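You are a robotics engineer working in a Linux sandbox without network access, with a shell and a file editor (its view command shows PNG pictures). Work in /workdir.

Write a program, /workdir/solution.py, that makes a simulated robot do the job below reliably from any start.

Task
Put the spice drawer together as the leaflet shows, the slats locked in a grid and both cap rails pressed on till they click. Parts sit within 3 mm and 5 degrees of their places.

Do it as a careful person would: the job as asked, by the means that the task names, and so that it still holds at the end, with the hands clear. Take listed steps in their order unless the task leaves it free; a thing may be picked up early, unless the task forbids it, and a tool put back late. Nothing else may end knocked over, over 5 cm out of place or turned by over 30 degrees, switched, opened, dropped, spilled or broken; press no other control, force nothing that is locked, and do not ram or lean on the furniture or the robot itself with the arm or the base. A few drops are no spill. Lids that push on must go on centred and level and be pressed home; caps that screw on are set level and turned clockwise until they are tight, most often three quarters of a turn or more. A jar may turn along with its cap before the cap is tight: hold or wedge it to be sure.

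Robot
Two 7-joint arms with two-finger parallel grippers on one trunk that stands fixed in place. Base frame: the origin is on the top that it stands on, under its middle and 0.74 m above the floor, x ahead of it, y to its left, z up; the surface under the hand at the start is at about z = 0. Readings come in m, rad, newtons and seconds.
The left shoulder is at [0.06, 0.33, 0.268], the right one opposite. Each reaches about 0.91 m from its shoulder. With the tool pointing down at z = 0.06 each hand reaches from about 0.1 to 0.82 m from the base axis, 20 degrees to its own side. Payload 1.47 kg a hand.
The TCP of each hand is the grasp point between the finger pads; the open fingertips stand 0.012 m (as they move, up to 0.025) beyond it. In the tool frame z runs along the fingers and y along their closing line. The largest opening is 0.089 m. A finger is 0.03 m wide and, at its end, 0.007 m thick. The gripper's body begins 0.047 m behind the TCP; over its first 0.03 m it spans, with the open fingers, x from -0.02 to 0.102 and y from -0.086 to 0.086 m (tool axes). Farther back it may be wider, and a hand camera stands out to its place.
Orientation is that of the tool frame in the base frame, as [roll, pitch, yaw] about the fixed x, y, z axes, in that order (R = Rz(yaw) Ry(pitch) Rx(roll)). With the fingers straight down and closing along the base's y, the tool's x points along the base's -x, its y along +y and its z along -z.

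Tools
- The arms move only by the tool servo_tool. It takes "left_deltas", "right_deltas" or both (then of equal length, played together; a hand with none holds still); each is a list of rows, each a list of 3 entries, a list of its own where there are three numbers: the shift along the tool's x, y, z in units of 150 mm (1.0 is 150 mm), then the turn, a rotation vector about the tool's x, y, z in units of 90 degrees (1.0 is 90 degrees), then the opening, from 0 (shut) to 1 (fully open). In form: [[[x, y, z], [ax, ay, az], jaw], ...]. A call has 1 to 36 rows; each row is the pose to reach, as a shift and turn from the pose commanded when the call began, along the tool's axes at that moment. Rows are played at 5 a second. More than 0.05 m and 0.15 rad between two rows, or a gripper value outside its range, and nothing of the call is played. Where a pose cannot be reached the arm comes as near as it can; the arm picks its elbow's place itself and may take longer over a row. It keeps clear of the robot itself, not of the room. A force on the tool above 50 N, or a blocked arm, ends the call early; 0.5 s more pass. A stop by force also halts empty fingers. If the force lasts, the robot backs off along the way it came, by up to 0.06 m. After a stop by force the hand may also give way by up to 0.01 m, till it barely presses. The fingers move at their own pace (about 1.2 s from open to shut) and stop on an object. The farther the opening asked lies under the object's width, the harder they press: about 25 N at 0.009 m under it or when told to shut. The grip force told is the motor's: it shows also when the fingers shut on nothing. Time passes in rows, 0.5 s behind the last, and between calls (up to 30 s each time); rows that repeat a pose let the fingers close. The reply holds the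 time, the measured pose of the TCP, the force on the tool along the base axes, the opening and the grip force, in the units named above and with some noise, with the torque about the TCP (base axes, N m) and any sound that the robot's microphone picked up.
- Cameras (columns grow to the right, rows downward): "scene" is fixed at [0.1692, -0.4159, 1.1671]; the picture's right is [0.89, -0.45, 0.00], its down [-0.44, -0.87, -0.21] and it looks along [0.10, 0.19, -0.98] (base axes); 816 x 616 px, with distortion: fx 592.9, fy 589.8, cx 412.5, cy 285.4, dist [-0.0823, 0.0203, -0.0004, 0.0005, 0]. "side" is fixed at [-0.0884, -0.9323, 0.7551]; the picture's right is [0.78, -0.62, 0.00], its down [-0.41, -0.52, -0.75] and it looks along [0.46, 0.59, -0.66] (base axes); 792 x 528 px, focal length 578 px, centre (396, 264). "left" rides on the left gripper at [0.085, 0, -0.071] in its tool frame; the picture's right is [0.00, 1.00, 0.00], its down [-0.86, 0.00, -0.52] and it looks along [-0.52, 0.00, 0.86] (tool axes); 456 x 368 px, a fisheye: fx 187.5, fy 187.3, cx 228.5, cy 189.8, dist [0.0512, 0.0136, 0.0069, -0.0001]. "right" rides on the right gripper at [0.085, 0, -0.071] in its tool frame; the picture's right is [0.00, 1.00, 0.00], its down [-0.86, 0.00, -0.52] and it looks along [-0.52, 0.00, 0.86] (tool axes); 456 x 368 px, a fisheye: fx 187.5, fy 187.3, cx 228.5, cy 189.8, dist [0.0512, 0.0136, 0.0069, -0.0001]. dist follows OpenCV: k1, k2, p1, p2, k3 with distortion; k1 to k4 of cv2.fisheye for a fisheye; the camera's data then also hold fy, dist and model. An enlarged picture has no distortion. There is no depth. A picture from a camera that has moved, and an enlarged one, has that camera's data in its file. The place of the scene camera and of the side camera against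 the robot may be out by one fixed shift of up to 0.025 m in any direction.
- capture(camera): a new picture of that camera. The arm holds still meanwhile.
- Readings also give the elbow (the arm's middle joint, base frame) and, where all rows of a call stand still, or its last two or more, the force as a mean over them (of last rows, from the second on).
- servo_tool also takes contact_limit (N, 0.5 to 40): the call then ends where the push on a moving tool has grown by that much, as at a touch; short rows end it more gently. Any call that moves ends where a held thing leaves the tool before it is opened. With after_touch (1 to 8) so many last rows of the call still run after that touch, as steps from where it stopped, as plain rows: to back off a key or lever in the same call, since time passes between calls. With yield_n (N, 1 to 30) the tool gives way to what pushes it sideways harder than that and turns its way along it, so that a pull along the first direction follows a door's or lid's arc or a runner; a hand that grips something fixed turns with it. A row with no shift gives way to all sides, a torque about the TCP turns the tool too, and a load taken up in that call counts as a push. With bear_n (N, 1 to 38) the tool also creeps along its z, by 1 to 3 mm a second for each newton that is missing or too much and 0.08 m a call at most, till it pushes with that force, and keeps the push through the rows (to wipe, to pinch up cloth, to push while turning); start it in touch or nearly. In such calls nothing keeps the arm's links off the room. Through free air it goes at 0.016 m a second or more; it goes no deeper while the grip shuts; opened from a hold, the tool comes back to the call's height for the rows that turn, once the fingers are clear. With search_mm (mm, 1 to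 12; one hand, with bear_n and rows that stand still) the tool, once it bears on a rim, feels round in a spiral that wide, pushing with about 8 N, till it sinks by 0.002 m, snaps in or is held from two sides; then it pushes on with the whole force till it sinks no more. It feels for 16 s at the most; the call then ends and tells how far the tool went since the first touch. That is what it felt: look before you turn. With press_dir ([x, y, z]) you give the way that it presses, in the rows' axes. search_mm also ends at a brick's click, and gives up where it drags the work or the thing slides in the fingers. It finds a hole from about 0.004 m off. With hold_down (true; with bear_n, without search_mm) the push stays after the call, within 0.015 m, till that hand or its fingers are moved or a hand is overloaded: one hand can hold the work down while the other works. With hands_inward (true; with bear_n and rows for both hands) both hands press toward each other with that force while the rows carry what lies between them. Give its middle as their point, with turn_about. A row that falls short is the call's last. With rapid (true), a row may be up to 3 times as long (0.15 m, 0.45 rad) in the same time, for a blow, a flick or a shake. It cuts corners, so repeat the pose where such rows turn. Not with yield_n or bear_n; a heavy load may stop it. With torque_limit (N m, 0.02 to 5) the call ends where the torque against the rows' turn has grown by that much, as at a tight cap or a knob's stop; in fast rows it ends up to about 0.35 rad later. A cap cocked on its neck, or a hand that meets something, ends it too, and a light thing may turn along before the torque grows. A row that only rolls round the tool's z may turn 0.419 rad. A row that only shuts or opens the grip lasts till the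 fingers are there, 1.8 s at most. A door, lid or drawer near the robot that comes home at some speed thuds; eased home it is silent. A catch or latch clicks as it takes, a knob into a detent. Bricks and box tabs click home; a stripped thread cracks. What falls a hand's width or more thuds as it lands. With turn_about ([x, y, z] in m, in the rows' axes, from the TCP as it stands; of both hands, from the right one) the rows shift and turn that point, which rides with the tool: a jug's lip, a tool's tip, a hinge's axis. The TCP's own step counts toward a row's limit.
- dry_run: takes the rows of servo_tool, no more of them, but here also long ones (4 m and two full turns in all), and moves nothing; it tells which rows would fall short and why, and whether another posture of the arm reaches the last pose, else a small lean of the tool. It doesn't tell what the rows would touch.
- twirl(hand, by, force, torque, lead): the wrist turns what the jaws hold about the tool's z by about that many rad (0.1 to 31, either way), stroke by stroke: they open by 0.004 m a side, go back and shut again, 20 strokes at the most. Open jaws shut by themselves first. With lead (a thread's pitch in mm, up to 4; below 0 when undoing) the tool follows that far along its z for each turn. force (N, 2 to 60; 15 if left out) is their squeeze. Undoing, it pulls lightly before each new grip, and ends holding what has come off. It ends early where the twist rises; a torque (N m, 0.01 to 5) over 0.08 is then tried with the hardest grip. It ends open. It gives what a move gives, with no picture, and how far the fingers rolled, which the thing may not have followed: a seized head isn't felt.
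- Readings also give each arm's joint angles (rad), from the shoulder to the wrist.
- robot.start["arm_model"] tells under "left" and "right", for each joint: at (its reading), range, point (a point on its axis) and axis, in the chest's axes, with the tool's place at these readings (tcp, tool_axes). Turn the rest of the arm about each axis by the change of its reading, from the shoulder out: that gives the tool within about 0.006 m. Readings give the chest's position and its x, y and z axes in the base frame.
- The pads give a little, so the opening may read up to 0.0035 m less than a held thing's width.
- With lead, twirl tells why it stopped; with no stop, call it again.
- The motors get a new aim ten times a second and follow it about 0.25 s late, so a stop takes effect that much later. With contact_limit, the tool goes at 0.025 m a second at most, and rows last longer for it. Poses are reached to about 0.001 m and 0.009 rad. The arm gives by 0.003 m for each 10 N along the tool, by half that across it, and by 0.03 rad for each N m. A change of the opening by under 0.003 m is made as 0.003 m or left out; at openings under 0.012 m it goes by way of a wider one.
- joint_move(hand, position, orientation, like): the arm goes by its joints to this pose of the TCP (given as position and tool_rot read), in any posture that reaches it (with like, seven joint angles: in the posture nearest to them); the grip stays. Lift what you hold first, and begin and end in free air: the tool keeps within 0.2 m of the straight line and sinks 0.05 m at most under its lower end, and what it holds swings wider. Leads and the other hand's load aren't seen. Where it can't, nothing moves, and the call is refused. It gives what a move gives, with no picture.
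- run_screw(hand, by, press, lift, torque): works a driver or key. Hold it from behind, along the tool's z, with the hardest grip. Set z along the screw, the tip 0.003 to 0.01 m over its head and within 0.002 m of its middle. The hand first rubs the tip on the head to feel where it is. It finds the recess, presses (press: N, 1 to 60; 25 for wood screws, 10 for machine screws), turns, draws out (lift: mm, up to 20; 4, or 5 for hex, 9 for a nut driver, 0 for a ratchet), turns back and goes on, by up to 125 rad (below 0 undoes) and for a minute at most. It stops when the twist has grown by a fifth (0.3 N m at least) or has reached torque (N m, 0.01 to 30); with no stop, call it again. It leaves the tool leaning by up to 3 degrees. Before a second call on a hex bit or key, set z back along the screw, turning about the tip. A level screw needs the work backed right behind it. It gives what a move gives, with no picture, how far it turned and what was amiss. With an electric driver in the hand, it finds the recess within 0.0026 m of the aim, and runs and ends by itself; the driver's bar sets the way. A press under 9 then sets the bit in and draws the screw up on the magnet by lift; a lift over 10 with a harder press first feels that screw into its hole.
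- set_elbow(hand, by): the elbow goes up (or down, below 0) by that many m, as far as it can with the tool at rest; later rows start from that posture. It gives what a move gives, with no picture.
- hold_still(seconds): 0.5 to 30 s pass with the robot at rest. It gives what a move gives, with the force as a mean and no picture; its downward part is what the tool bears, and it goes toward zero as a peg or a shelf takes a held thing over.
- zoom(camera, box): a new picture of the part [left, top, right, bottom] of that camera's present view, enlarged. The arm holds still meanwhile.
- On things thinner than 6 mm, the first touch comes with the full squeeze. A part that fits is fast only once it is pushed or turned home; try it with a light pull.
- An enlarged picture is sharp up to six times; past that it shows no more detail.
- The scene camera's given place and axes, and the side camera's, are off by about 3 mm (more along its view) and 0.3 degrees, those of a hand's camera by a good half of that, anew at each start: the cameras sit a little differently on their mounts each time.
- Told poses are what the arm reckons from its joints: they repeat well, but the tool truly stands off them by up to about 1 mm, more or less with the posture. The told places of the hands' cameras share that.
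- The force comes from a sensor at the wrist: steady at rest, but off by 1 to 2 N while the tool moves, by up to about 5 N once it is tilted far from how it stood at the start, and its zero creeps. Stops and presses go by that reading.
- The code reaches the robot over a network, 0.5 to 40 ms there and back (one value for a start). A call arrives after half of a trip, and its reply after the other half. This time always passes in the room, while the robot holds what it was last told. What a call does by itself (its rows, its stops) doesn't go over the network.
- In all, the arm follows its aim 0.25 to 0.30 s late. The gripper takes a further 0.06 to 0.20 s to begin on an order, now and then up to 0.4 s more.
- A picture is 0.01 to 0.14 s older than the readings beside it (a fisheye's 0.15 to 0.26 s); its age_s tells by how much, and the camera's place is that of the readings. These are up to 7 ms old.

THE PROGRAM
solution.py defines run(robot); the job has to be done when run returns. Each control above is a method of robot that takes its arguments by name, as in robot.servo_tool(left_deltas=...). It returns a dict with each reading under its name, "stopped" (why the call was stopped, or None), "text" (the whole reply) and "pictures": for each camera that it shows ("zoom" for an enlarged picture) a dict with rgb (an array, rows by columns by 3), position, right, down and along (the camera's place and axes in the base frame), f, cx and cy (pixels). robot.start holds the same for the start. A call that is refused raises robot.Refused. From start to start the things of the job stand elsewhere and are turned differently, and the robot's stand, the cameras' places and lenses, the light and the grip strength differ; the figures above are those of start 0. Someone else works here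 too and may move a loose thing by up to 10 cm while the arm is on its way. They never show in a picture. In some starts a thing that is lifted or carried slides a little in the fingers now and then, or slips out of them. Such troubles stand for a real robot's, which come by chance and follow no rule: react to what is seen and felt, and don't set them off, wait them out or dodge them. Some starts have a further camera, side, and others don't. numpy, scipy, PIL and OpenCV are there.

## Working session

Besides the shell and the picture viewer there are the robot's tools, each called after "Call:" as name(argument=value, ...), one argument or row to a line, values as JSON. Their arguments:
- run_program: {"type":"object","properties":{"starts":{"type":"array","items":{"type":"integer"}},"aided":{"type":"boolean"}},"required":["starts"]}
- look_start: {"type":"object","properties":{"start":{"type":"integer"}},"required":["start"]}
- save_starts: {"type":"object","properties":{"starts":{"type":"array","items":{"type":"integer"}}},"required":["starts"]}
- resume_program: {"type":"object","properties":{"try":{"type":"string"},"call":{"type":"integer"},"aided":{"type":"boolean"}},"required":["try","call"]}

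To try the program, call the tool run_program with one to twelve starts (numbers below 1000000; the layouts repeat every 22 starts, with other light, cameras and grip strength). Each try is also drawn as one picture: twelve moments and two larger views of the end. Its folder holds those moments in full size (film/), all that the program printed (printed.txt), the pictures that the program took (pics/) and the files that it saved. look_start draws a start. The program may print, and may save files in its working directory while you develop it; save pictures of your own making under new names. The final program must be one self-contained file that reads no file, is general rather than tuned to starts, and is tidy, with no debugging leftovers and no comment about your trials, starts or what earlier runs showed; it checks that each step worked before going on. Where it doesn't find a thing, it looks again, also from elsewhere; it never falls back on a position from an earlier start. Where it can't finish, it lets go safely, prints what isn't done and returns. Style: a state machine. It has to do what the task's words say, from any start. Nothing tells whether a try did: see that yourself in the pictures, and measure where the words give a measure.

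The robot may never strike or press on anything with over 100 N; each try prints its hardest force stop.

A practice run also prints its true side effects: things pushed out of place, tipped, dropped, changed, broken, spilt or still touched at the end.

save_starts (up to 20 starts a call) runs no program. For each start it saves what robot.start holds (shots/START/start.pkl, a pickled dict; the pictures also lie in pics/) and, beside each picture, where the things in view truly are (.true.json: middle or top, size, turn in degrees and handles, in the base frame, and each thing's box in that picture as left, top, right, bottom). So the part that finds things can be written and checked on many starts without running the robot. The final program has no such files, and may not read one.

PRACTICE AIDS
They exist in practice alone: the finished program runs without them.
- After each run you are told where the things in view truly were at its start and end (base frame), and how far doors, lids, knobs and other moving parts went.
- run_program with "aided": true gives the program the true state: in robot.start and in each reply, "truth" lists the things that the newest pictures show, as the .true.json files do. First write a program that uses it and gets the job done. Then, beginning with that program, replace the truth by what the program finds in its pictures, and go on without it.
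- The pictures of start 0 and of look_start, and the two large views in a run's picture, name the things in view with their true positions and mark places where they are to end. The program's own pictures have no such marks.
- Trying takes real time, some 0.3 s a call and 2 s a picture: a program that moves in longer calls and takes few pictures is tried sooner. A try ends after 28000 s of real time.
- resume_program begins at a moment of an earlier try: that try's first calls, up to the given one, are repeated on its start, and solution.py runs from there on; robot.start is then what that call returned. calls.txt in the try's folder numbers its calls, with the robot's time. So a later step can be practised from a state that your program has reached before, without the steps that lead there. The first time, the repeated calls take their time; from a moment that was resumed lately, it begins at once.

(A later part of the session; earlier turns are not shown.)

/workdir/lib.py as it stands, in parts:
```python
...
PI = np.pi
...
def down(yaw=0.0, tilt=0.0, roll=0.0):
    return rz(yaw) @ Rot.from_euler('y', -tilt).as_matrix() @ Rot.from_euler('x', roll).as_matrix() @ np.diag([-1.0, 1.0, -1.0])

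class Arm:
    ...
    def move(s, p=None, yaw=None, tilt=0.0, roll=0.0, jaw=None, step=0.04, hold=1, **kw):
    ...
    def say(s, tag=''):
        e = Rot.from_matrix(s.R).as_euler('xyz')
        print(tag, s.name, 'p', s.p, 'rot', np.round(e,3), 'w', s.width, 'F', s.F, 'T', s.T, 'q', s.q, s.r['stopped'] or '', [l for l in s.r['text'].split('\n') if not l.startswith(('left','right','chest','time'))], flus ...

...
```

View /workdir/v/a.png

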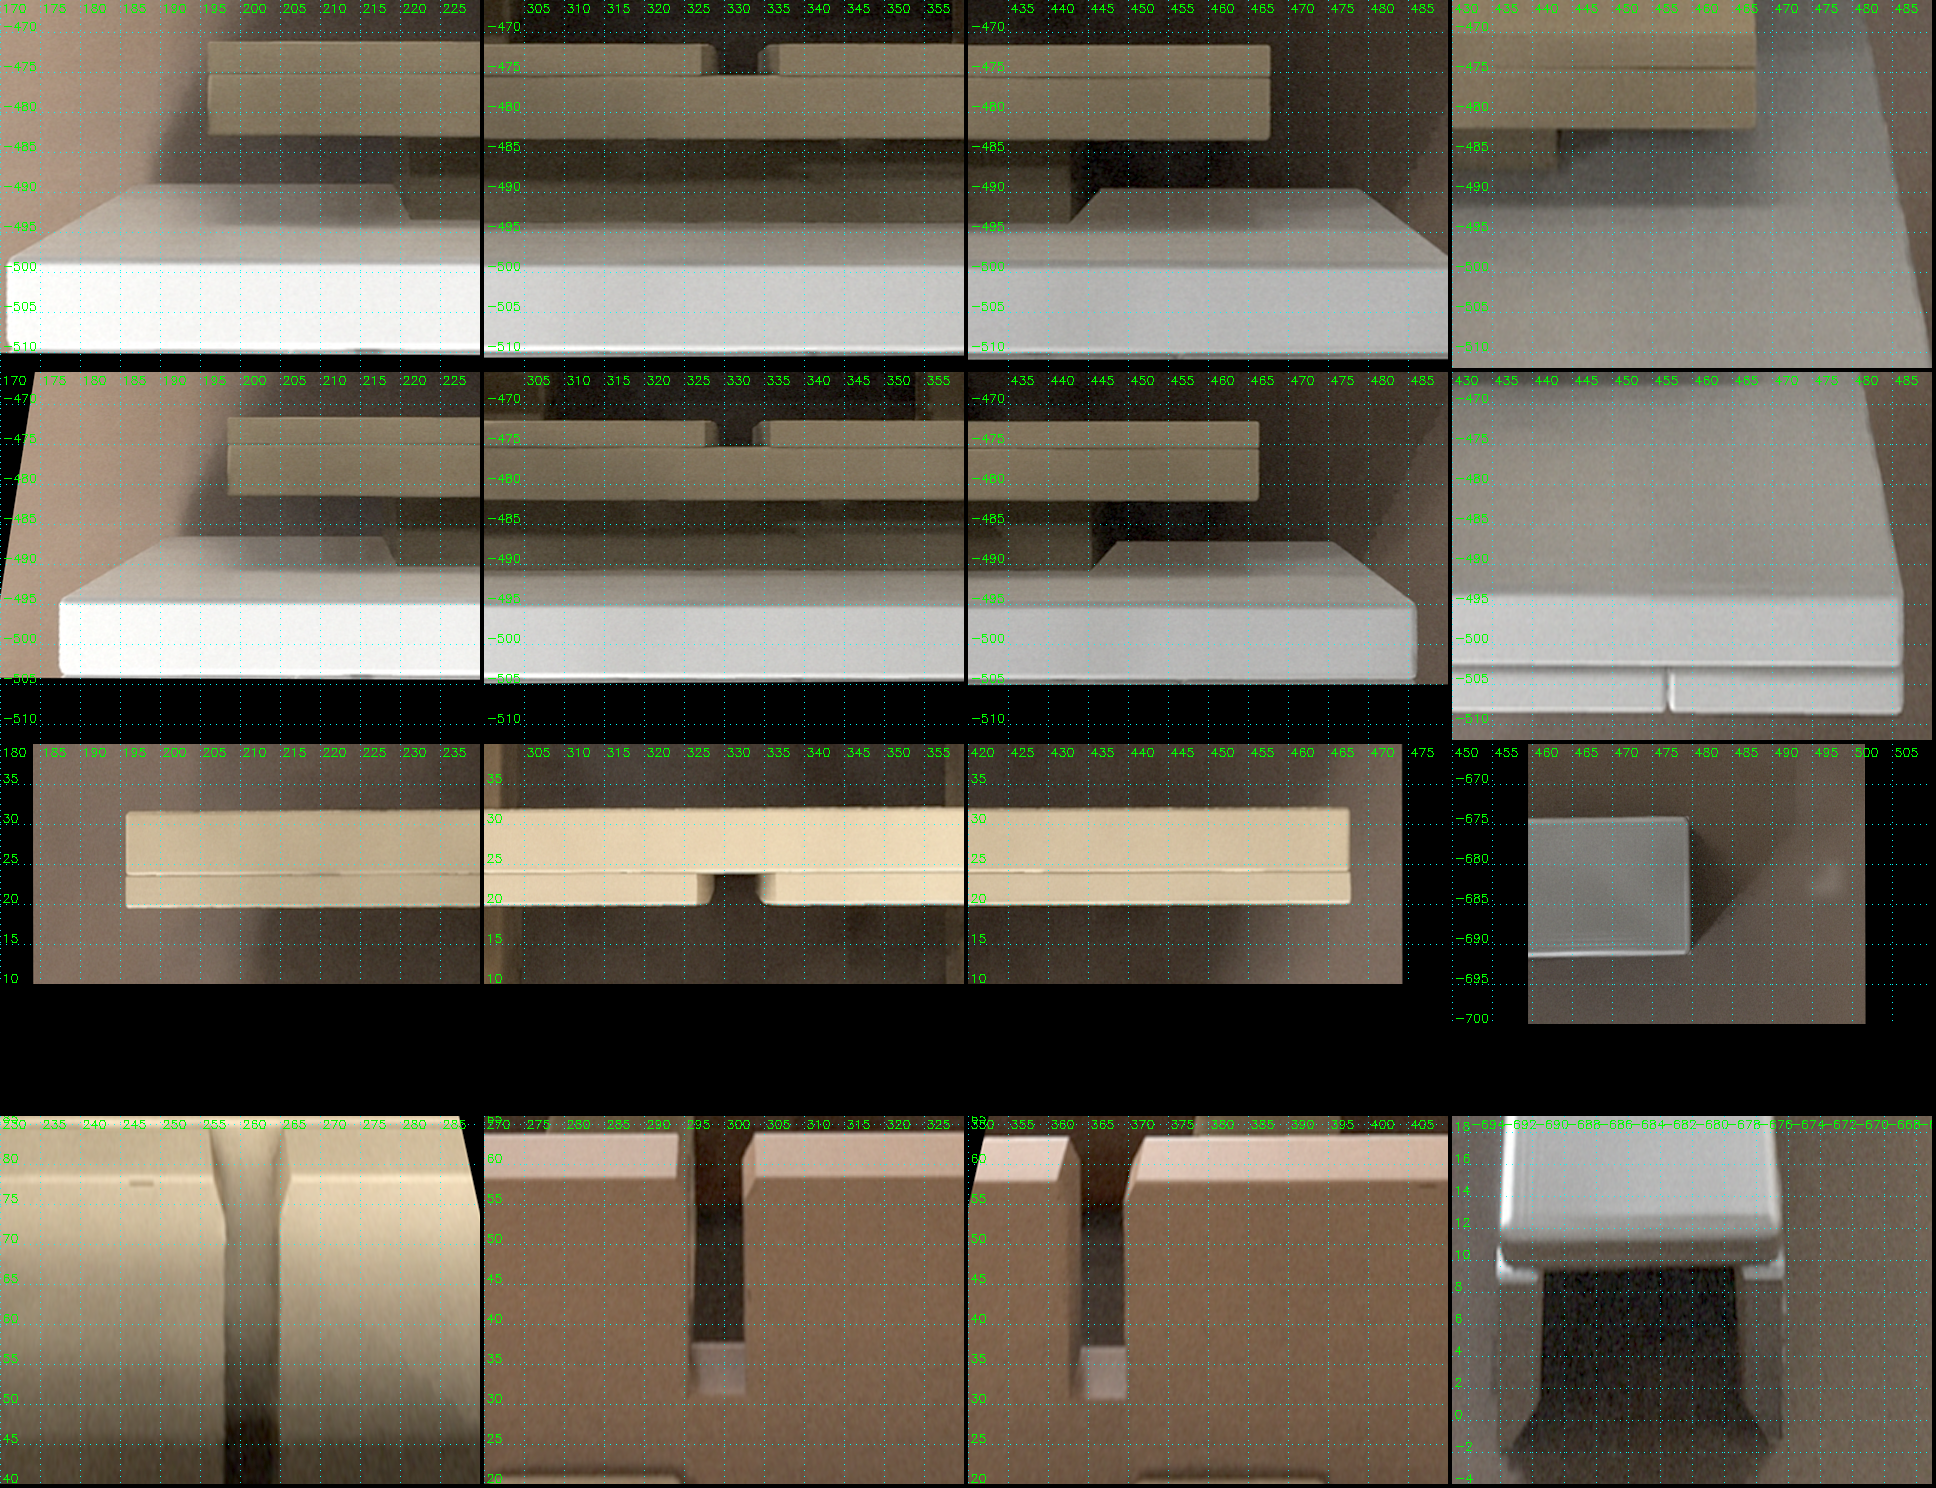

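```bash
cd /workdir; cat > aided.py <<'EOF'

def settle(a, p, yaw, n=3):
    for i in range(n):
        e = np.linalg.norm(a.p - p); r = np.linalg.norm(Rot.from_matrix(a.R.T @ down(yaw)).as_rotvec())
        if e < 0.0003 and r < 0.0015: break
        a.move(p, yaw, hold=2)
def truth(robot, a, name):
    r = robot.capture(camera=a.name)
    return [t for t in r['truth'] if name in t['name']]
def transfer(robot, a, name, src, top, yaw0, dst, top1, yaw1, gap=0.032, up=0.0):
    Z = 0.2
    a.move([*src, Z], yaw0, jaw=gap/0.089)
    a.move([*src, top+up+0.035], yaw0); settle(a, np.array([*src, top+up+0.035]), yaw0)
    a.move([*src, top+up], yaw0, step=0.01, contact_limit=8); a.say('down')
    a.move(None, yaw0, jaw=0.0, hold=0); a.say('shut')
    a.move([*src, Z], yaw0, step=0.015); a.say('lift')
    print([(t['centre'],t['yaw'],t['tilt']) for t in truth(robot, a, name) if t['centre'][2] > 0.1])
    a.move([*dst, Z], yaw1, step=0.03); a.say('carry')
    settle(a, np.array([*dst, Z]), yaw1)
    print([(t['centre'],t['yaw'],t['tilt']) for t in truth(robot, a, name) if t['centre'][2] > 0.1])
    if 'rail' in name:
        a.move([*dst, 0.09+0.014+up+0.005], yaw1, step=0.01); settle(a, np.array([*dst, 0.09+0.014+up+0.005]), yaw1)
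        a.move([*dst, 0.09+up-0.003], yaw1, step=0.004, contact_limit=25); a.say('in')
    else:
        z = top1+up+(0.075 if 'short' in name else 0.085)
        a.move([*dst, z], yaw1, step=0.01); settle(a, np.array([*dst, z]), yaw1); a.say('hover')
        a.move([*dst, top1+up-0.003], yaw1, step=0.005, contact_limit=8); a.say('in')
    a.move(None, yaw1, jaw=gap/0.089, hold=0); a.say('open')
    a.move([*dst, Z], yaw1, step=0.02)
    print([(t['centre'],t['yaw'],t['tilt']) for t in truth(robot, a, name)])
def run(robot):
    L, R = Arm(robot,'left'), Arm(robot,'right')
    T = robot.start['truth']
    get = lambda n: sorted([t for t in T if n in t['name']], key=lambda t: t['centre'][1])
    R.move([0.3,-0.6,0.3], PI)
    L.move([0.35,0.1,0.3], PI)
    parkL = lambda: L.move([0.35,0.3,0.25], PI)
    parkR = lambda: R.move([0.35,-0.55,0.25], PI)
    b = get('back')[0]
    transfer(robot, L, 'back', b['centre'][:2], 0.075, PI, [0.42,-0.18], 0.08, PI/2, 0.036); parkL()
    f = get('front')[0]
    transfer(robot, R, 'front', [f['centre'][0], f['centre'][1]-0.003], f['centre'][2]+0.05, PI, [0.185,-0.18], 0.11, PI/2, 0.034, 0.002); parkR()
    for t, y in zip(get('short'), (-0.0685, 0, 0.0685)):
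        transfer(robot, L, 'short', t['centre'][:2], 0.059, PI, [0.315,-0.18+y], 0.064, PI, 0.03, 0.002)
    parkL()
    for t, x in zip(get('long')[::-1], (0.0335, -0.0335)):
        transfer(robot, R, 'long', [t['centre'][0]+0.034, t['centre'][1]], 0.059, PI, [0.315+x,-0.18-0.034], 0.064, PI/2, 0.03, 0.002)
    parkR()
    for t, a, y in zip(get('rail'), (R, L), (-0.138, 0.138)):
        yaw = np.radians(t['yaw']+90); yaw = (yaw - PI/2) % PI + PI/2
        transfer(robot, a, 'rail', t['centre'][:2], 0.014, yaw, [0.315,-0.18+y], 0.093, PI, 0.04, 0.013)
        a.move(None, PI, jaw=0, hold=0)
        for x in (0, 0.08, -0.08):
            a.move([0.315+x,-0.18+y,0.14], PI)
            a.move([0.315+x,-0.18+y,0.10], PI, step=0.004, contact_limit=32); a.say('press')
            a.move([0.315+x,-0.18+y,0.14], PI)
        a.move([0.315,-0.18+y,0.22], PI)
        parkL() if a is L else parkR()
    robot.capture(camera='scene')
EOF
cat lib.py aided.py > solution.py
```

```text
(no output)
```

Call:
run_program(
  starts=[0],
  aided=true,
)

```text
start 0: the program ran to its end; ended at 349 s after 229 calls; force stops 0; side effects: none; picture: runs/008_start0/film.png
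truly, at the start (base frame, m): drawer back panel middle [0.33, 0.025, 0.04], turned -180.0 degrees; spice drawer front middle [0.33, -0.499, 0.055], turned 0.0 degrees; short divider slat middle [0.33, 0.078, 0.032], turned 0.0 degrees; short divider slat middle [0.33, 0.126, 0.032], turned 0.0 degrees; short divider slat middle [0.33, 0.174, 0.032], turned 0.0 degrees; long divider slat middle [0.33, -0.385, 0.032], turned 0.0 degrees; long divider slat middle [0.33, -0.433, 0.032], turned 0.0 degrees; cap rail middle [0.39, 0.282, 0.007], turned -108.0 degrees; cap rail middle [0.36, -0.682, 0.007], turned 91.0 degrees; drawer leaflet middle [0.589, -0.135, 0.133], turned -93.0 degrees; drawer frame middle [0.315, -0.18, 0.046], turned -90.0 degrees
truly, at the end (base frame, m): drawer back panel middle [0.419, -0.179, 0.043], turned 90.0 degrees; spice drawer front middle [0.189, -0.18, 0.058], turned -90.0 degrees; short divider slat middle [0.315, -0.246, 0.035], turned 0.0 degrees; short divider slat middle [0.315, -0.179, 0.035], turned 0.0 degrees; short divider slat middle [0.324, 0.092, 0.026], turned 0.0 degrees; long divider slat middle [0.33, -0.385, 0.032], turned 0.0 degrees; long divider slat middle [0.281, -0.179, 0.035], turned -90.0 degrees; cap rail middle [0.315, -0.042, 0.086], turned -90.0 degrees; cap rail middle [0.362, -0.626, 0.007], turned 89.0 degrees; drawer frame middle [0.315, -0.18, 0.046], turned -90.0 degrees
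79 F [ 0.1 -0.3  1.2] T [ 0.09  0.14 -0.01] q [-0.065  0.007  0.211  2.742 -0.017  0.389 -0.154]  []
lift left p [0.3897 0.2826 0.2003] rot [-3.137e+00 -2.000e-03 -3.160e-01] w 0.0179 F [-0.1 -0.3 -0.3] T [ 0.04 -0.01  0.  ] q [-0.031 -0.449  0.164  2.548  0.077  1.033 -0.237]  []
[([0.389, 0.283, 0.18], -108.0, 0)]
carry left p [ 0.3165 -0.0428  0.2016] rot [3.133e+00 0.000e+00 1.000e-03] w 0.0179 F [ 0.1 -0.3 -0.3] T [ 0.06  0.02 -0.01] q [ 0.124 -0.051  0.833  2.159  0.051  1.009  0.93 ]  []
[([0.314, -0.041, 0.179], -90.0, 0)]
in left p [ 0.3151 -0.0423  0.107 ] rot [3.136e+00 0.000e+00 2.000e-03] w 0.0179 F [-3.4  6.7 17.6] T [ 0.21  0.04 -0.03] q [ 0.171  0.166  0.806  2.281 -0.171  0.749  1.098]  ['heard: snap']
open left p [ 0.3145 -0.042   0.1002] rot [-3.141e+00  7.000e-03  2.000e-03] w 0.0391 F [-0.1 -0.2  0.4] T [ 0.04 -0.01 -0.01] q [ 0.178  0.188  0.798  2.279 -0.19   0.744  1.11 ]  []
[([0.315, -0.042, 0.086], -90.0, 0), ([0.362, -0.626, 0.007], 89.0, 0)]
press left p [ 0.3158 -0.0427  0.1179] rot [-3.14e+00 -0.00e+00 -3.00e-03] w 0.0 F [-1.   0.6  2.4] T [ 0.05 -0.06  0.  ] q [ 0.178  0.14   0.801  2.264 -0.145  0.785  1.073] stopped in row 10 (left hand): the force on the tool changed by as much as was asked; the commanded pose now lies on the row's line, as far along as the tool got ["stopped in row 10 (left hand): the force on the tool changed by as much as was asked; the commanded pose now lies on the row's line, as far along as the tool got"]
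press left p [ 0.3951 -0.0431  0.1179] rot [-3.136e+00  0.000e+00  2.000e-03] w 0.0 F [-1.3  0.9  3.8] T [ 0.08 -0.02 -0.01] q [ 0.183  0.314  0.693  2.063 -0.269  0.857  1.033] stopped in row 12 (left hand): the force on the tool changed by as much as was asked; the commanded pose now lies on the row's line, as far along as the tool got ["stopped in row 12 (left hand): the force on the tool changed by as much as was asked; the commanded pose now lies on the row's line, as far along as the tool got"]
press left p [ 0.2349 -0.0428  0.1179] rot [-3.136e+00 -2.000e-03 -2.000e-03] w 0.0 F [-0.8  0.8  3.4] T [ 0.08 -0.01  0.  ] q [ 0.262 -0.035  0.871  2.412  0.033  0.756  1.107] stopped in row 11 (left hand): the force on the tool changed by as much as was asked; the commanded pose now lies on the row's line, as far along as the tool got ["stopped in row 11 (left hand): the force on the tool changed by as much as was asked; the commanded pose now lies on the row's line, as far along as the tool got"]
```

```bash
cd /workdir; sed -e "s/\[\"stopped.*//" -e 's/; the commanded pose now.*//' -e 's/ q \[[^]]*\]//' runs/008_start0/printed.txt | cut -c1-260
```

```text
down left p [0.3303 0.0247 0.0755] rot [-3.135e+00  2.000e-03  2.000e-03] w 0.0357 F [ 0.  -0.1  0.4] T [0.02 0.   0.  ]  []
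shut left p [0.3301 0.0249 0.0754] rot [ 3.136e+00 -2.000e-03  2.000e-03] w 0.0122 F [-0.5 -0.3  0.1] T [0.05 0.   0.  ]  []
lift left p [0.3294 0.0247 0.1998] rot [-3.136e+00  0.000e+00  2.000e-03] w 0.0122 F [ 0.1 -0.3 -1.2] T [ 0.03  0.02 -0.01]  []
[([0.33, 0.025, 0.164], -180.0, 0)]
carry left p [ 0.4196 -0.1801  0.2003] rot [-3.141 -0.005 -1.571] w 0.0122 F [-0.1  0.2 -1.1] T [-0.03  0.    0.01]  []
[([0.42, -0.18, 0.164], 90.0, 1)]
hover left p [ 0.4203 -0.1798  0.1655] rot [ 3.140e+00 -3.000e-03 -1.571e+00] w 0.0122 F [-0.1 -0.3 -1.2] T [ 0.04 -0.02  0.  ]  []
in left p [ 0.4197 -0.1796  0.0783] rot [ 3.141e+00 -3.000e-03 -1.573e+00] w 0.0122 F [-0.4  0.5  2.3] T [0.04 0.02 0.  ]  []
open left p [ 0.4195 -0.1794  0.0769] rot [-3.138  0.005 -1.573] w 0.0357 F [-0.2 -0.7  0.3] T [ 0.1  -0.04  0.  ]  []
[([0.419, -0.18, 0.043], 90.0, 0)]
down right p [ 0.33   -0.5023  0.1072] rot [ 3.141e+00  4.000e-03 -3.000e-03] w 0.0338 F [ 0.3  0.2 -0.2] T [-0.04  0.06  0.  ]  []
shut right p [ 0.33   -0.5024  0.1072] rot [-3.141e+00  3.000e-03  4.000e-03] w 0.016 F [ 0.4  0.  -0.1] T [-0.08  0.05 -0.05]  []
lift right p [ 0.3295 -0.5023  0.2   ] rot [-3.141e+00 -7.000e-03 -2.000e-03] w 0.016 F [ 0.3  0.1 -5.6] T [-0.08  0.03  0.  ]  []
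[([0.33, -0.498, 0.148], 0.0, 1)]
carry right p [ 0.1845 -0.1799  0.1999] rot [ 3.135  0.004 -1.569] w 0.016 F [ 0.3 -0.1 -5.9] T [0.01 0.09 0.01]  []
[([0.188, -0.18, 0.148], -90.0, 1)]
hover right p [ 0.1852 -0.18    0.1971] rot [ 3.14   0.    -1.569] w 0.016 F [ 0.   0.2 -5.8] T [-0.04  0.04  0.  ]  []
in right p [ 0.1854 -0.1798  0.11  ] rot [-3.137  0.    -1.573] w 0.016 F [ 2.6 -2.2 -1.5] T [ 0.1  -0.03  0.02]  []
open right p [ 0.1848 -0.1794  0.1089] rot [ 3.141  0.    -1.573] w 0.0334 F [ 0.1  0.1 -0.3] T [-0.03  0.02  0.02]  []
[([0.188, -0.18, 0.058], -90.0, 0)]
down left p [0.3298 0.0778 0.0613] rot [3.135e+00 2.000e-03 2.000e-03] w 0.0296 F [-0.2 -0.6 -0.1] T [ 0.09 -0.02  0.  ]  []
shut left p [0.3297 0.0777 0.0613] rot [-3.141e+00 -2.000e-03 -7.000e-03] w 0.0061 F [-0.4 -0.7 -0.1] T [ 0.08 -0.04  0.  ]  []
lift left p [0.3307 0.0779 0.2   ] rot [-3.14e+00  3.00e-03  2.00e-03] w 0.0061 F [ 0.  -0.2 -0.5] T [ 0.04 -0.01  0.  ]  []
[([0.331, 0.078, 0.168], 0.0, 0)]
carry left p [ 0.3149 -0.2483  0.1992] rot [-3.14e+00  0.00e+00  2.00e-03] w 0.0061 F [ 0.  -0.6 -0.3] T [ 0.09  0.01 -0.01]  []
[([0.316, -0.248, 0.168], 0.0, 0)]
hover left p [ 0.3147 -0.2491  0.1412] rot [ 3.14e+00 -9.00e-03  2.00e-03] w 0.0061 F [-0.4 -0.3 -0.2] T [ 0.05 -0.06  0.  ]  []
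in left p [ 0.3145 -0.2485  0.067 ] rot [ 3.14e+00 -2.00e-03 -2.00e-03] w 0.0061 F [-0.6  0.   0.9] T [ 0.1  -0.01  0.01] stopped in row 17 (left hand): the force on the tool changed by as much as was asked
open left p [ 0.3145 -0.2485  0.0669] rot [ 3.14e+00 -2.00e-03 -2.00e-03] w 0.03 F [-0.3 -0.6  0.2] T [ 0.1  -0.05  0.  ]  []
[([0.315, -0.248, 0.035], 0.0, 0), ([0.33, 0.126, 0.032], 0.0, 0), ([0.33, 0.174, 0.032], 0.0, 0)]
down left p [0.3296 0.1261 0.061 ] rot [-3.141e+00  2.000e-03  0.000e+00] w 0.03 F [-0.1 -0.3 -0.1] T [ 0.04  0.   -0.01]  []
shut left p [0.3296 0.1261 0.061 ] rot [-3.141e+00  2.000e-03  0.000e+00] w 0.0061 F [-0.3 -0.5  0.1] T [ 0.06 -0.04  0.  ]  []
lift left p [0.3298 0.1264 0.2007] rot [3.141e+00 2.000e-03 0.000e+00] w 0.0061 F [-0.2 -0.3 -0.4] T [ 0.05 -0.04 -0.01]  []
[([0.33, 0.127, 0.171], 0.0, 0)]
carry left p [ 0.3154 -0.1804  0.198 ] rot [ 3.141e+00 -3.000e-03  0.000e+00] w 0.0061 F [-0.3 -0.3 -0.2] T [ 0.06 -0.04  0.  ]  []
[([0.315, -0.18, 0.171], 0.0, 0)]
hover left p [ 0.3159 -0.18    0.1403] rot [3.133e+00 2.000e-03 7.000e-03] w 0.0061 F [-0.1 -0.1 -0.3] T [ 0.02 -0.02  0.  ]  []
in left p [ 0.3144 -0.1801  0.064 ] rot [-3.14e+00  5.00e-03  2.00e-03] w 0.0061 F [-0.4 -1.9  0.3] T [-0.03 -0.04  0.14]  []
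open left p [ 0.3146 -0.1789  0.0629] rot [-3.136 -0.007 -0.007] w 0.03 F [-0.4 -0.5 -0.1] T [ 0.08 -0.05 -0.01]  []
[([0.315, -0.247, 0.035], 0.0, 0), ([0.315, -0.179, 0.035], 0.0, 0), ([0.33, 0.174, 0.032], 0.0, 0)]
down left p [0.3302 0.173  0.061 ] rot [-3.141 -0.007  0.   ] w 0.03 F [-0.3 -0.2  0.2] T [ 0.04 -0.03  0.  ]  []
shut left p [0.3301 0.1733 0.0607] rot [3.14  0.005 0.   ] w 0.0061 F [-0.6  0.2  0.1] T [ 0.08 -0.06  0.01]  []
lift left p [0.3292 0.1737 0.1997] rot [-3.138e+00 -3.000e-03  0.000e+00] w 0.0061 F [-0.1 -0.5 -0.5] T [ 0.08 -0.01 -0.01]  []
[([0.33, 0.174, 0.171], 0.0, 1)]
carry left p [ 0.3199 -0.0054  0.2009] rot [-3.141e+00  2.000e-03 -9.000e-03] w 0.0 F [-0.3 -0.6  0.5] T [ 0.1  -0.03 -0.02] stopped in row 7 (left hand): the held thing left the tool; the commanded pose is now the measured one ['heard: thud', 'stopped in row 
[]
hover left p [ 0.3145 -0.1113  0.1403] rot [ 3.14e+00 -4.00e-03  2.00e-03] w 0.0 F [-0.2 -0.6  0.2] T [ 0.08 -0.03  0.  ]  []
in left p [ 0.315  -0.1115  0.0631] rot [-3.141e+00 -2.000e-03 -5.000e-03] w 0.0 F [-0.3 -0.4  0. ] T [ 0.07 -0.03  0.  ]  []
open left p [ 0.315  -0.1116  0.0632] rot [-3.138e+00  5.000e-03  3.000e-03] w 0.03 F [-0.3 -0.2 -0.1] T [ 0.03 -0.03 -0.01]  []
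[([0.315, -0.247, 0.035], 0.0, 0), ([0.315, -0.179, 0.035], 0.0, 0), ([0.324, 0.092, 0.026], 0.0, 90)]
down right p [ 0.3646 -0.3847  0.0608] rot [-3.141e+00  0.000e+00 -2.000e-03] w 0.0296 F [ 0.3 -0.1 -0.3] T [0.01 0.02 0.02]  []
shut right p [ 0.3646 -0.3849  0.0607] rot [-3.141e+00  0.000e+00 -2.000e-03] w 0.0061 F [ 0.2 -1.1 -0.3] T [-0.01  0.02  0.01]  []
lift right p [ 0.3636 -0.3849  0.1272] rot [-3.141e+00 -2.000e-03 -2.000e-03] w 0.0 F [ 0.1  0.1 -0.9] T [-0.02 -0.01  0.  ] stopped in row 5 (right hand): the held thing left the tool; the commanded pose is now the measured one ['stopped in row 5 (right hand)
[]
carry right p [ 0.3483 -0.2144  0.2003] rot [-3.141e+00 -3.000e-03 -1.569e+00] w 0.0 F [ 0.4 -0.2 -0.6] T [0.   0.06 0.01]  []
[]
hover right p [ 0.3483 -0.2144  0.1515] rot [ 3.140e+00 -3.000e-03 -1.576e+00] w 0.0 F [ 0.1  0.1 -0.4] T [-0.03  0.    0.02]  []
in right p [ 0.3482 -0.2137  0.0623] rot [-3.134  0.    -1.569] w 0.0 F [ 0.5  0.  -0.2] T [-0.01  0.04  0.01]  []
open right p [ 0.3483 -0.2138  0.0623] rot [ 3.141  0.004 -1.569] w 0.03 F [ 0.3  0.  -0.3] T [0.   0.02 0.01]  []
[([0.33, -0.385, 0.032], 0.0, 0), ([0.33, -0.433, 0.032], 0.0, 0)]
down right p [ 0.3648 -0.4327  0.0607] rot [-3.14 -0.01  0.  ] w 0.03 F [ 0.4  0.  -0.5] T [0.   0.04 0.02]  []
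shut right p [ 0.3651 -0.4327  0.0607] rot [3.14e+00 2.00e-03 0.00e+00] w 0.0061 F [ 0.8 -0.3 -0.4] T [0.   0.06 0.01]  []
lift right p [ 0.3637 -0.4342  0.2008] rot [3.14e+00 2.00e-03 0.00e+00] w 0.0061 F [ 0.4 -0.2 -1.2] T [0.02 0.02 0.  ]  []
[([0.329, -0.434, 0.172], 0.0, 0)]
carry right p [ 0.2811 -0.2136  0.1999] rot [ 3.14   0.005 -1.567] w 0.0061 F [ 0.2 -0.1 -1.2] T [-0.01  0.01  0.01]  []
[([0.28, -0.179, 0.172], -90.0, 0)]
hover right p [ 0.2814 -0.2145  0.1506] rot [-3.14  -0.005 -1.567] w 0.0061 F [ 0.4  0.1 -1.1] T [-0.04  0.04  0.02]  []
in right p [ 0.2815 -0.2134  0.0639] rot [-3.136e+00  2.000e-03 -1.572e+00] w 0.0061 F [ 3.3 -3.   0.7] T [0.02 0.06 0.01]  []
open right p [ 0.2811 -0.214   0.0633] rot [ 3.138e+00  3.000e-03 -1.572e+00] w 0.03 F [ 0.7 -0.2 -0.8] T [0.02 0.1  0.01]  []
[([0.33, -0.385, 0.032], 0.0, 0), ([0.281, -0.179, 0.035], -90.0, 0)]
down right p [ 0.36   -0.6815  0.027 ] rot [3.141 0.    0.021] w 0.0399 F [ 0.4 -0.3 -0.8] T [0.01 0.05 0.02]  []
shut right p [ 0.3595 -0.6825  0.027 ] rot [3.141 0.    0.012] w 0.0 F [ 0.2 -0.2 -0.7] T [0.01 0.03 0.02]  []
lift right p [ 0.3598 -0.6813  0.2002] rot [ 3.138e+00 -2.000e-03  2.100e-02] w 0.0 F [ 0.8 -0.1 -0.8] T [0.01 0.11 0.02]  []
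[]
carry right p [ 0.3151 -0.3184  0.2012] rot [-3.141e+00 -2.000e-03  2.000e-03] w 0.0 F [ 0.9 -0.2 -0.9] T [0.02 0.09 0.02]  []
[]
in right p [ 0.315  -0.3175  0.1144] rot [3.136e+00 2.000e-03 2.000e-03] w 0.0 F [-0.1  0.1  0.5] T [0.06 0.06 0.04] stopped in row 6 (right hand): the force on the tool changed by as much as was asked
open right p [ 0.3146 -0.3183  0.1147] rot [-3.138e+00 -3.000e-03  2.000e-03] w 0.0399 F [ 0.6 -0.3 -0.9] T [0.03 0.08 0.02]  []
[([0.39, 0.282, 0.007], -108.0, 0), ([0.362, -0.626, 0.007], 89.0, 0)]
press right p [ 0.3155 -0.3181  0.1144] rot [3.141e+00 0.000e+00 1.000e-03] w 0.0 F [0.3 0.4 0.4] T [0.04 0.07 0.02] stopped in row 11 (right hand): the force on the tool changed by as much as was asked
press right p [ 0.3951 -0.3177  0.1146] rot [3.141e+00 0.000e+00 1.000e-03] w 0.0 F [-0.2  0.1  1.4] T [0.01 0.06 0.02] stopped in row 11 (right hand): the force on the tool changed by as much as was asked
press right p [ 0.2354 -0.3177  0.1145] rot [3.141e+00 0.000e+00 1.000e-03] w 0.0 F [-0.4  0.   0.6] T [0.05 0.05 0.03] stopped in row 11 (right hand): the force on the tool changed by as much as was asked
down left p [0.3904 0.2813 0.0274] rot [ 3.138  0.    -0.314] w 0.0399 F [-0.3 -0.1  0.4] T [ 0.   -0.04 -0.01]  []
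shut left p [0.3905 0.2811 0.0275] rot [-3.137 -0.004 -0.316] w 0.0179 F [ 0.1 -0.3  1.2] T [ 0.09  0.14 -0.01]  []
lift left p [0.3897 0.2826 0.2003] rot [-3.137e+00 -2.000e-03 -3.160e-01] w 0.0179 F [-0.1 -0.3 -0.3] T [ 0.04 -0.01  0.  ]  []
[([0.389, 0.283, 0.18], -108.0, 0)]
carry left p [ 0.3165 -0.0428  0.2016] rot [3.133e+00 0.000e+00 1.000e-03] w 0.0179 F [ 0.1 -0.3 -0.3] T [ 0.06  0.02 -0.01]  []
[([0.314, -0.041, 0.179], -90.0, 0)]
in left p [ 0.3151 -0.0423  0.107 ] rot [3.136e+00 0.000e+00 2.000e-03] w 0.0179 F [-3.4  6.7 17.6] T [ 0.21  0.04 -0.03]  ['heard: snap']
open left p [ 0.3145 -0.042   0.1002] rot [-3.141e+00  7.000e-03  2.000e-03] w 0.0391 F [-0.1 -0.2  0.4] T [ 0.04 -0.01 -0.01]  []
[([0.315, -0.042, 0.086], -90.0, 0), ([0.362, -0.626, 0.007], 89.0, 0)]
press left p [ 0.3158 -0.0427  0.1179] rot [-3.14e+00 -0.00e+00 -3.00e-03] w 0.0 F [-1.   0.6  2.4] T [ 0.05 -0.06  0.  ] stopped in row 10 (left hand): the force on the tool changed by as much as was asked
press left p [ 0.3951 -0.0431  0.1179] rot [-3.136e+00  0.000e+00  2.000e-03] w 0.0 F [-1.3  0.9  3.8] T [ 0.08 -0.02 -0.01] stopped in row 12 (left hand): the force on the tool changed by as much as was asked
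press left p [ 0.2349 -0.0428  0.1179] rot [-3.136e+00 -2.000e-03 -2.000e-03] w 0.0 F [-0.8  0.8  3.4] T [ 0.08 -0.01  0.  ] stopped in row 11 (left hand): the force on the tool changed by as much as was asked
```

View /workdir/runs/008_start0/film.png

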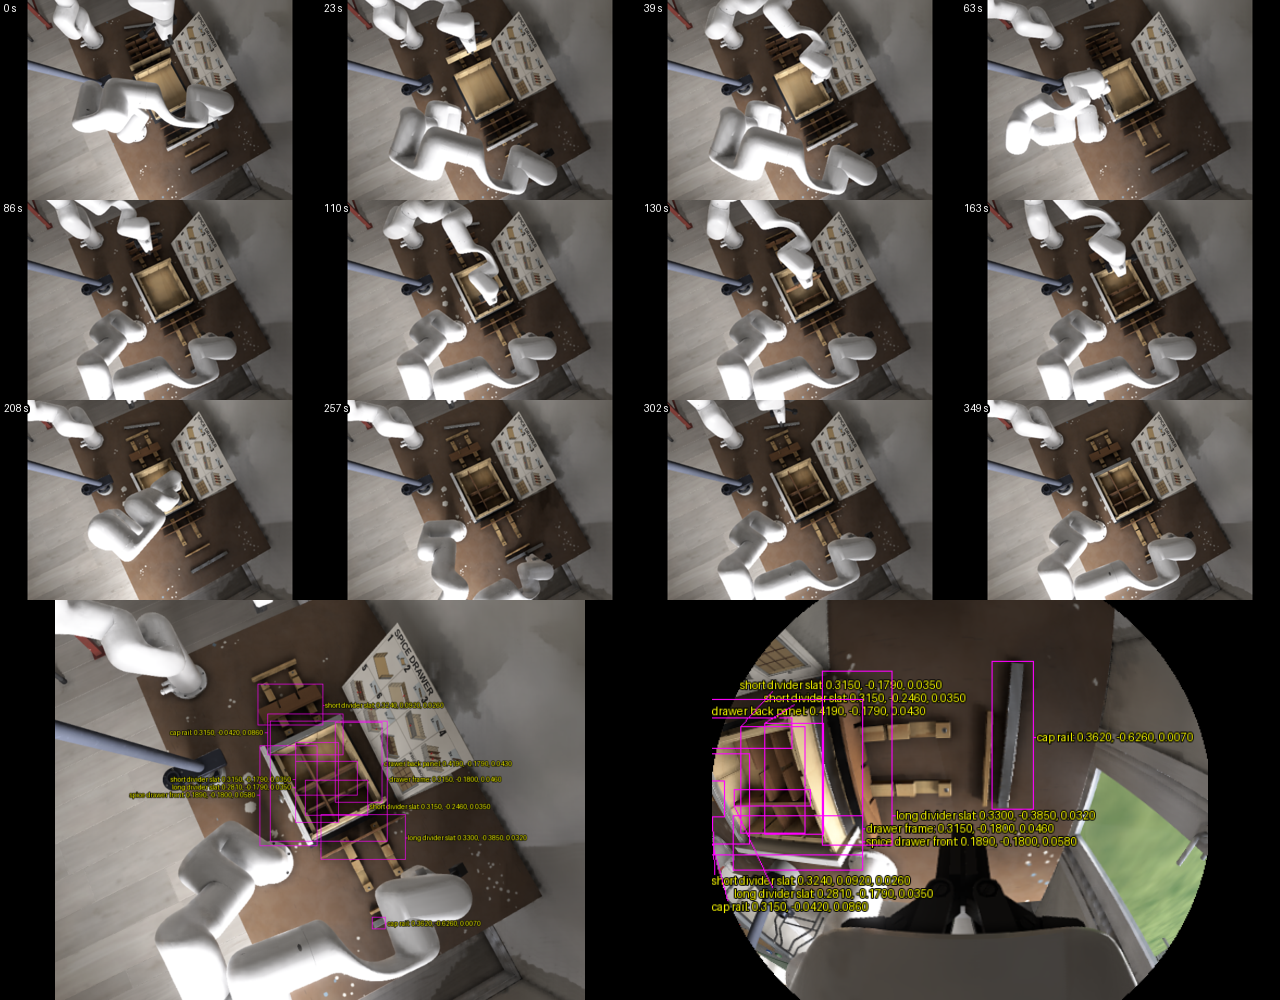

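```bash
cd /workdir; cat > aided.py <<'EOF'

def settle(a, p, yaw, n=2):
    for i in range(n):
        e = np.linalg.norm(a.p - p); r = np.linalg.norm(Rot.from_matrix(a.R.T @ down(yaw)).as_rotvec())
        if e < 0.0005 and r < 0.004: break
        a.move(p, yaw, hold=2)
def truth(robot, a, name):
    r = robot.capture(camera=a.name)
    return [t for t in r['truth'] if name in t['name']]
def lost(a): return a.width < 0.003 or 'left the tool' in (a.r['stopped'] or '')
def near(ts, p): return min(ts, key=lambda t: np.linalg.norm(np.array(t['centre'][:2])-p[:2])) if ts else None
def brief(t): return t and (t['centre'], t['yaw'], t['tilt'], t['size'], t['foot_top_z'])
def transfer(robot, a, name, src, top, yaw0, dst, top1, yaw1, h, gap=0.032, up=0.0):
    def dropped(tag):
        p = a.p.copy()
        a.move([p[0], p[1], 0.25], a.yaw)
        print('DROP', name, tag, 'at', p, 't', a.r['time_s'], [brief(t) for t in truth(robot, a, name)])
    Z = 0.097 + h + up
    a.move([*src, 0.2], yaw0, jaw=gap/0.089)
    a.move([*src, top+up+0.035], yaw0)
    if 'rail' in name:
        t = near(truth(robot, a, name), a.p)
        if np.linalg.norm(np.array(t['centre'][:2])-src) > 0.003: print('MOVED', src, brief(t))
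        src = np.array(t['centre'][:2]); yaw0 = (np.radians(t['yaw']+90) - PI/2) % PI + PI/2
        a.move([*src, top+up+0.035], yaw0)
    a.move([*src, top+up], yaw0, step=0.01, contact_limit=8)
    if a.r['stopped']: a.say('down')
    a.move(None, yaw0, jaw=0.0, hold=0)
    if lost(a): return dropped('shut')
    t = near(truth(robot, a, name), a.p); o0 = a.R.T @ (t['centre'] - a.p)
    a.move([*src, Z], yaw0, step=0.015)
    if lost(a): return dropped('lift')
    a.move([*dst, Z], yaw1, step=0.03)
    if lost(a): return dropped('carry')
    settle(a, np.array([*dst, Z]), yaw1)
    if lost(a): return dropped('hover')
    t = near(truth(robot, a, name), a.p); o1 = a.R.T @ (t['centre'] - a.p)
    if np.linalg.norm(o1-o0) > 0.0018 or t['tilt'] > 1: print('SLID', name, np.round(o1-o0, 4), brief(t))
    if 'rail' in name:
        a.move([*dst, 0.09+up-0.003], yaw1, step=0.004, contact_limit=25)
    else:
        a.move([*dst, top1+up-0.003], yaw1, step=0.005, contact_limit=8)
    if lost(a): return dropped('insert')
    if abs(a.p[2]-top1-up) > 0.005: a.say('in '+name)
    a.move(None, yaw1, jaw=gap/0.089, hold=0)
    a.move([*dst, 0.2], yaw1, step=0.02)
def run(robot):
    L, R = Arm(robot,'left'), Arm(robot,'right')
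    T = robot.start['truth']
    get = lambda n: sorted([t for t in T if n in t['name']], key=lambda t: t['centre'][1])
    R.move([0.3,-0.6,0.3], PI)
    L.move([0.35,0.1,0.3], PI)
    T = robot.capture(camera='left')['truth']; 
    T = T + [t for t in robot.capture(camera='right')['truth'] if t['centre'] not in [u['centre'] for u in T]]
    parkL = lambda: L.move([0.35,0.3,0.25], PI)
    parkR = lambda: R.move([0.35,-0.55,0.25], PI)
    b = get('back')[0]
    transfer(robot, L, 'back', b['centre'][:2], 0.075, PI, [0.42,-0.18], 0.078, PI/2, 0.07, 0.036, -0.01); parkL()
    f = get('front')[0]
    transfer(robot, R, 'front', [f['centre'][0], f['centre'][1]-0.003], f['centre'][2]+0.05, PI, [0.185,-0.18], 0.108, PI/2, 0.1, 0.034, 0.0); parkR()
    for t, y in zip(get('short'), (-0.0675, 0, 0.0675)):
        transfer(robot, L, 'short', t['centre'][:2], 0.059, PI, [0.315,-0.18+y], 0.062, PI, 0.054, 0.03, -0.008)
    parkL()
    for t, x in zip(get('long')[::-1], (0.0335, -0.0335)):
        transfer(robot, R, 'long', [t['centre'][0]+0.034, t['centre'][1]], 0.059, PI, [0.315+x,-0.18-0.034], 0.062, PI/2, 0.054, 0.03, -0.004)
    parkR()
    for t, a, y in zip(get('rail'), (R, L), (-0.138, 0.138)):
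        yaw = np.radians(t['yaw']+90); yaw = (yaw - PI/2) % PI + PI/2
        transfer(robot, a, 'rail', np.array(t['centre'][:2]), 0.014, yaw, [0.315,-0.18+y], 0.093, PI, 0.014, 0.04, 0.013)
        parkL() if a is L else parkR()
EOF
cat lib.py aided.py > solution.py
```

```text
(no output)
```

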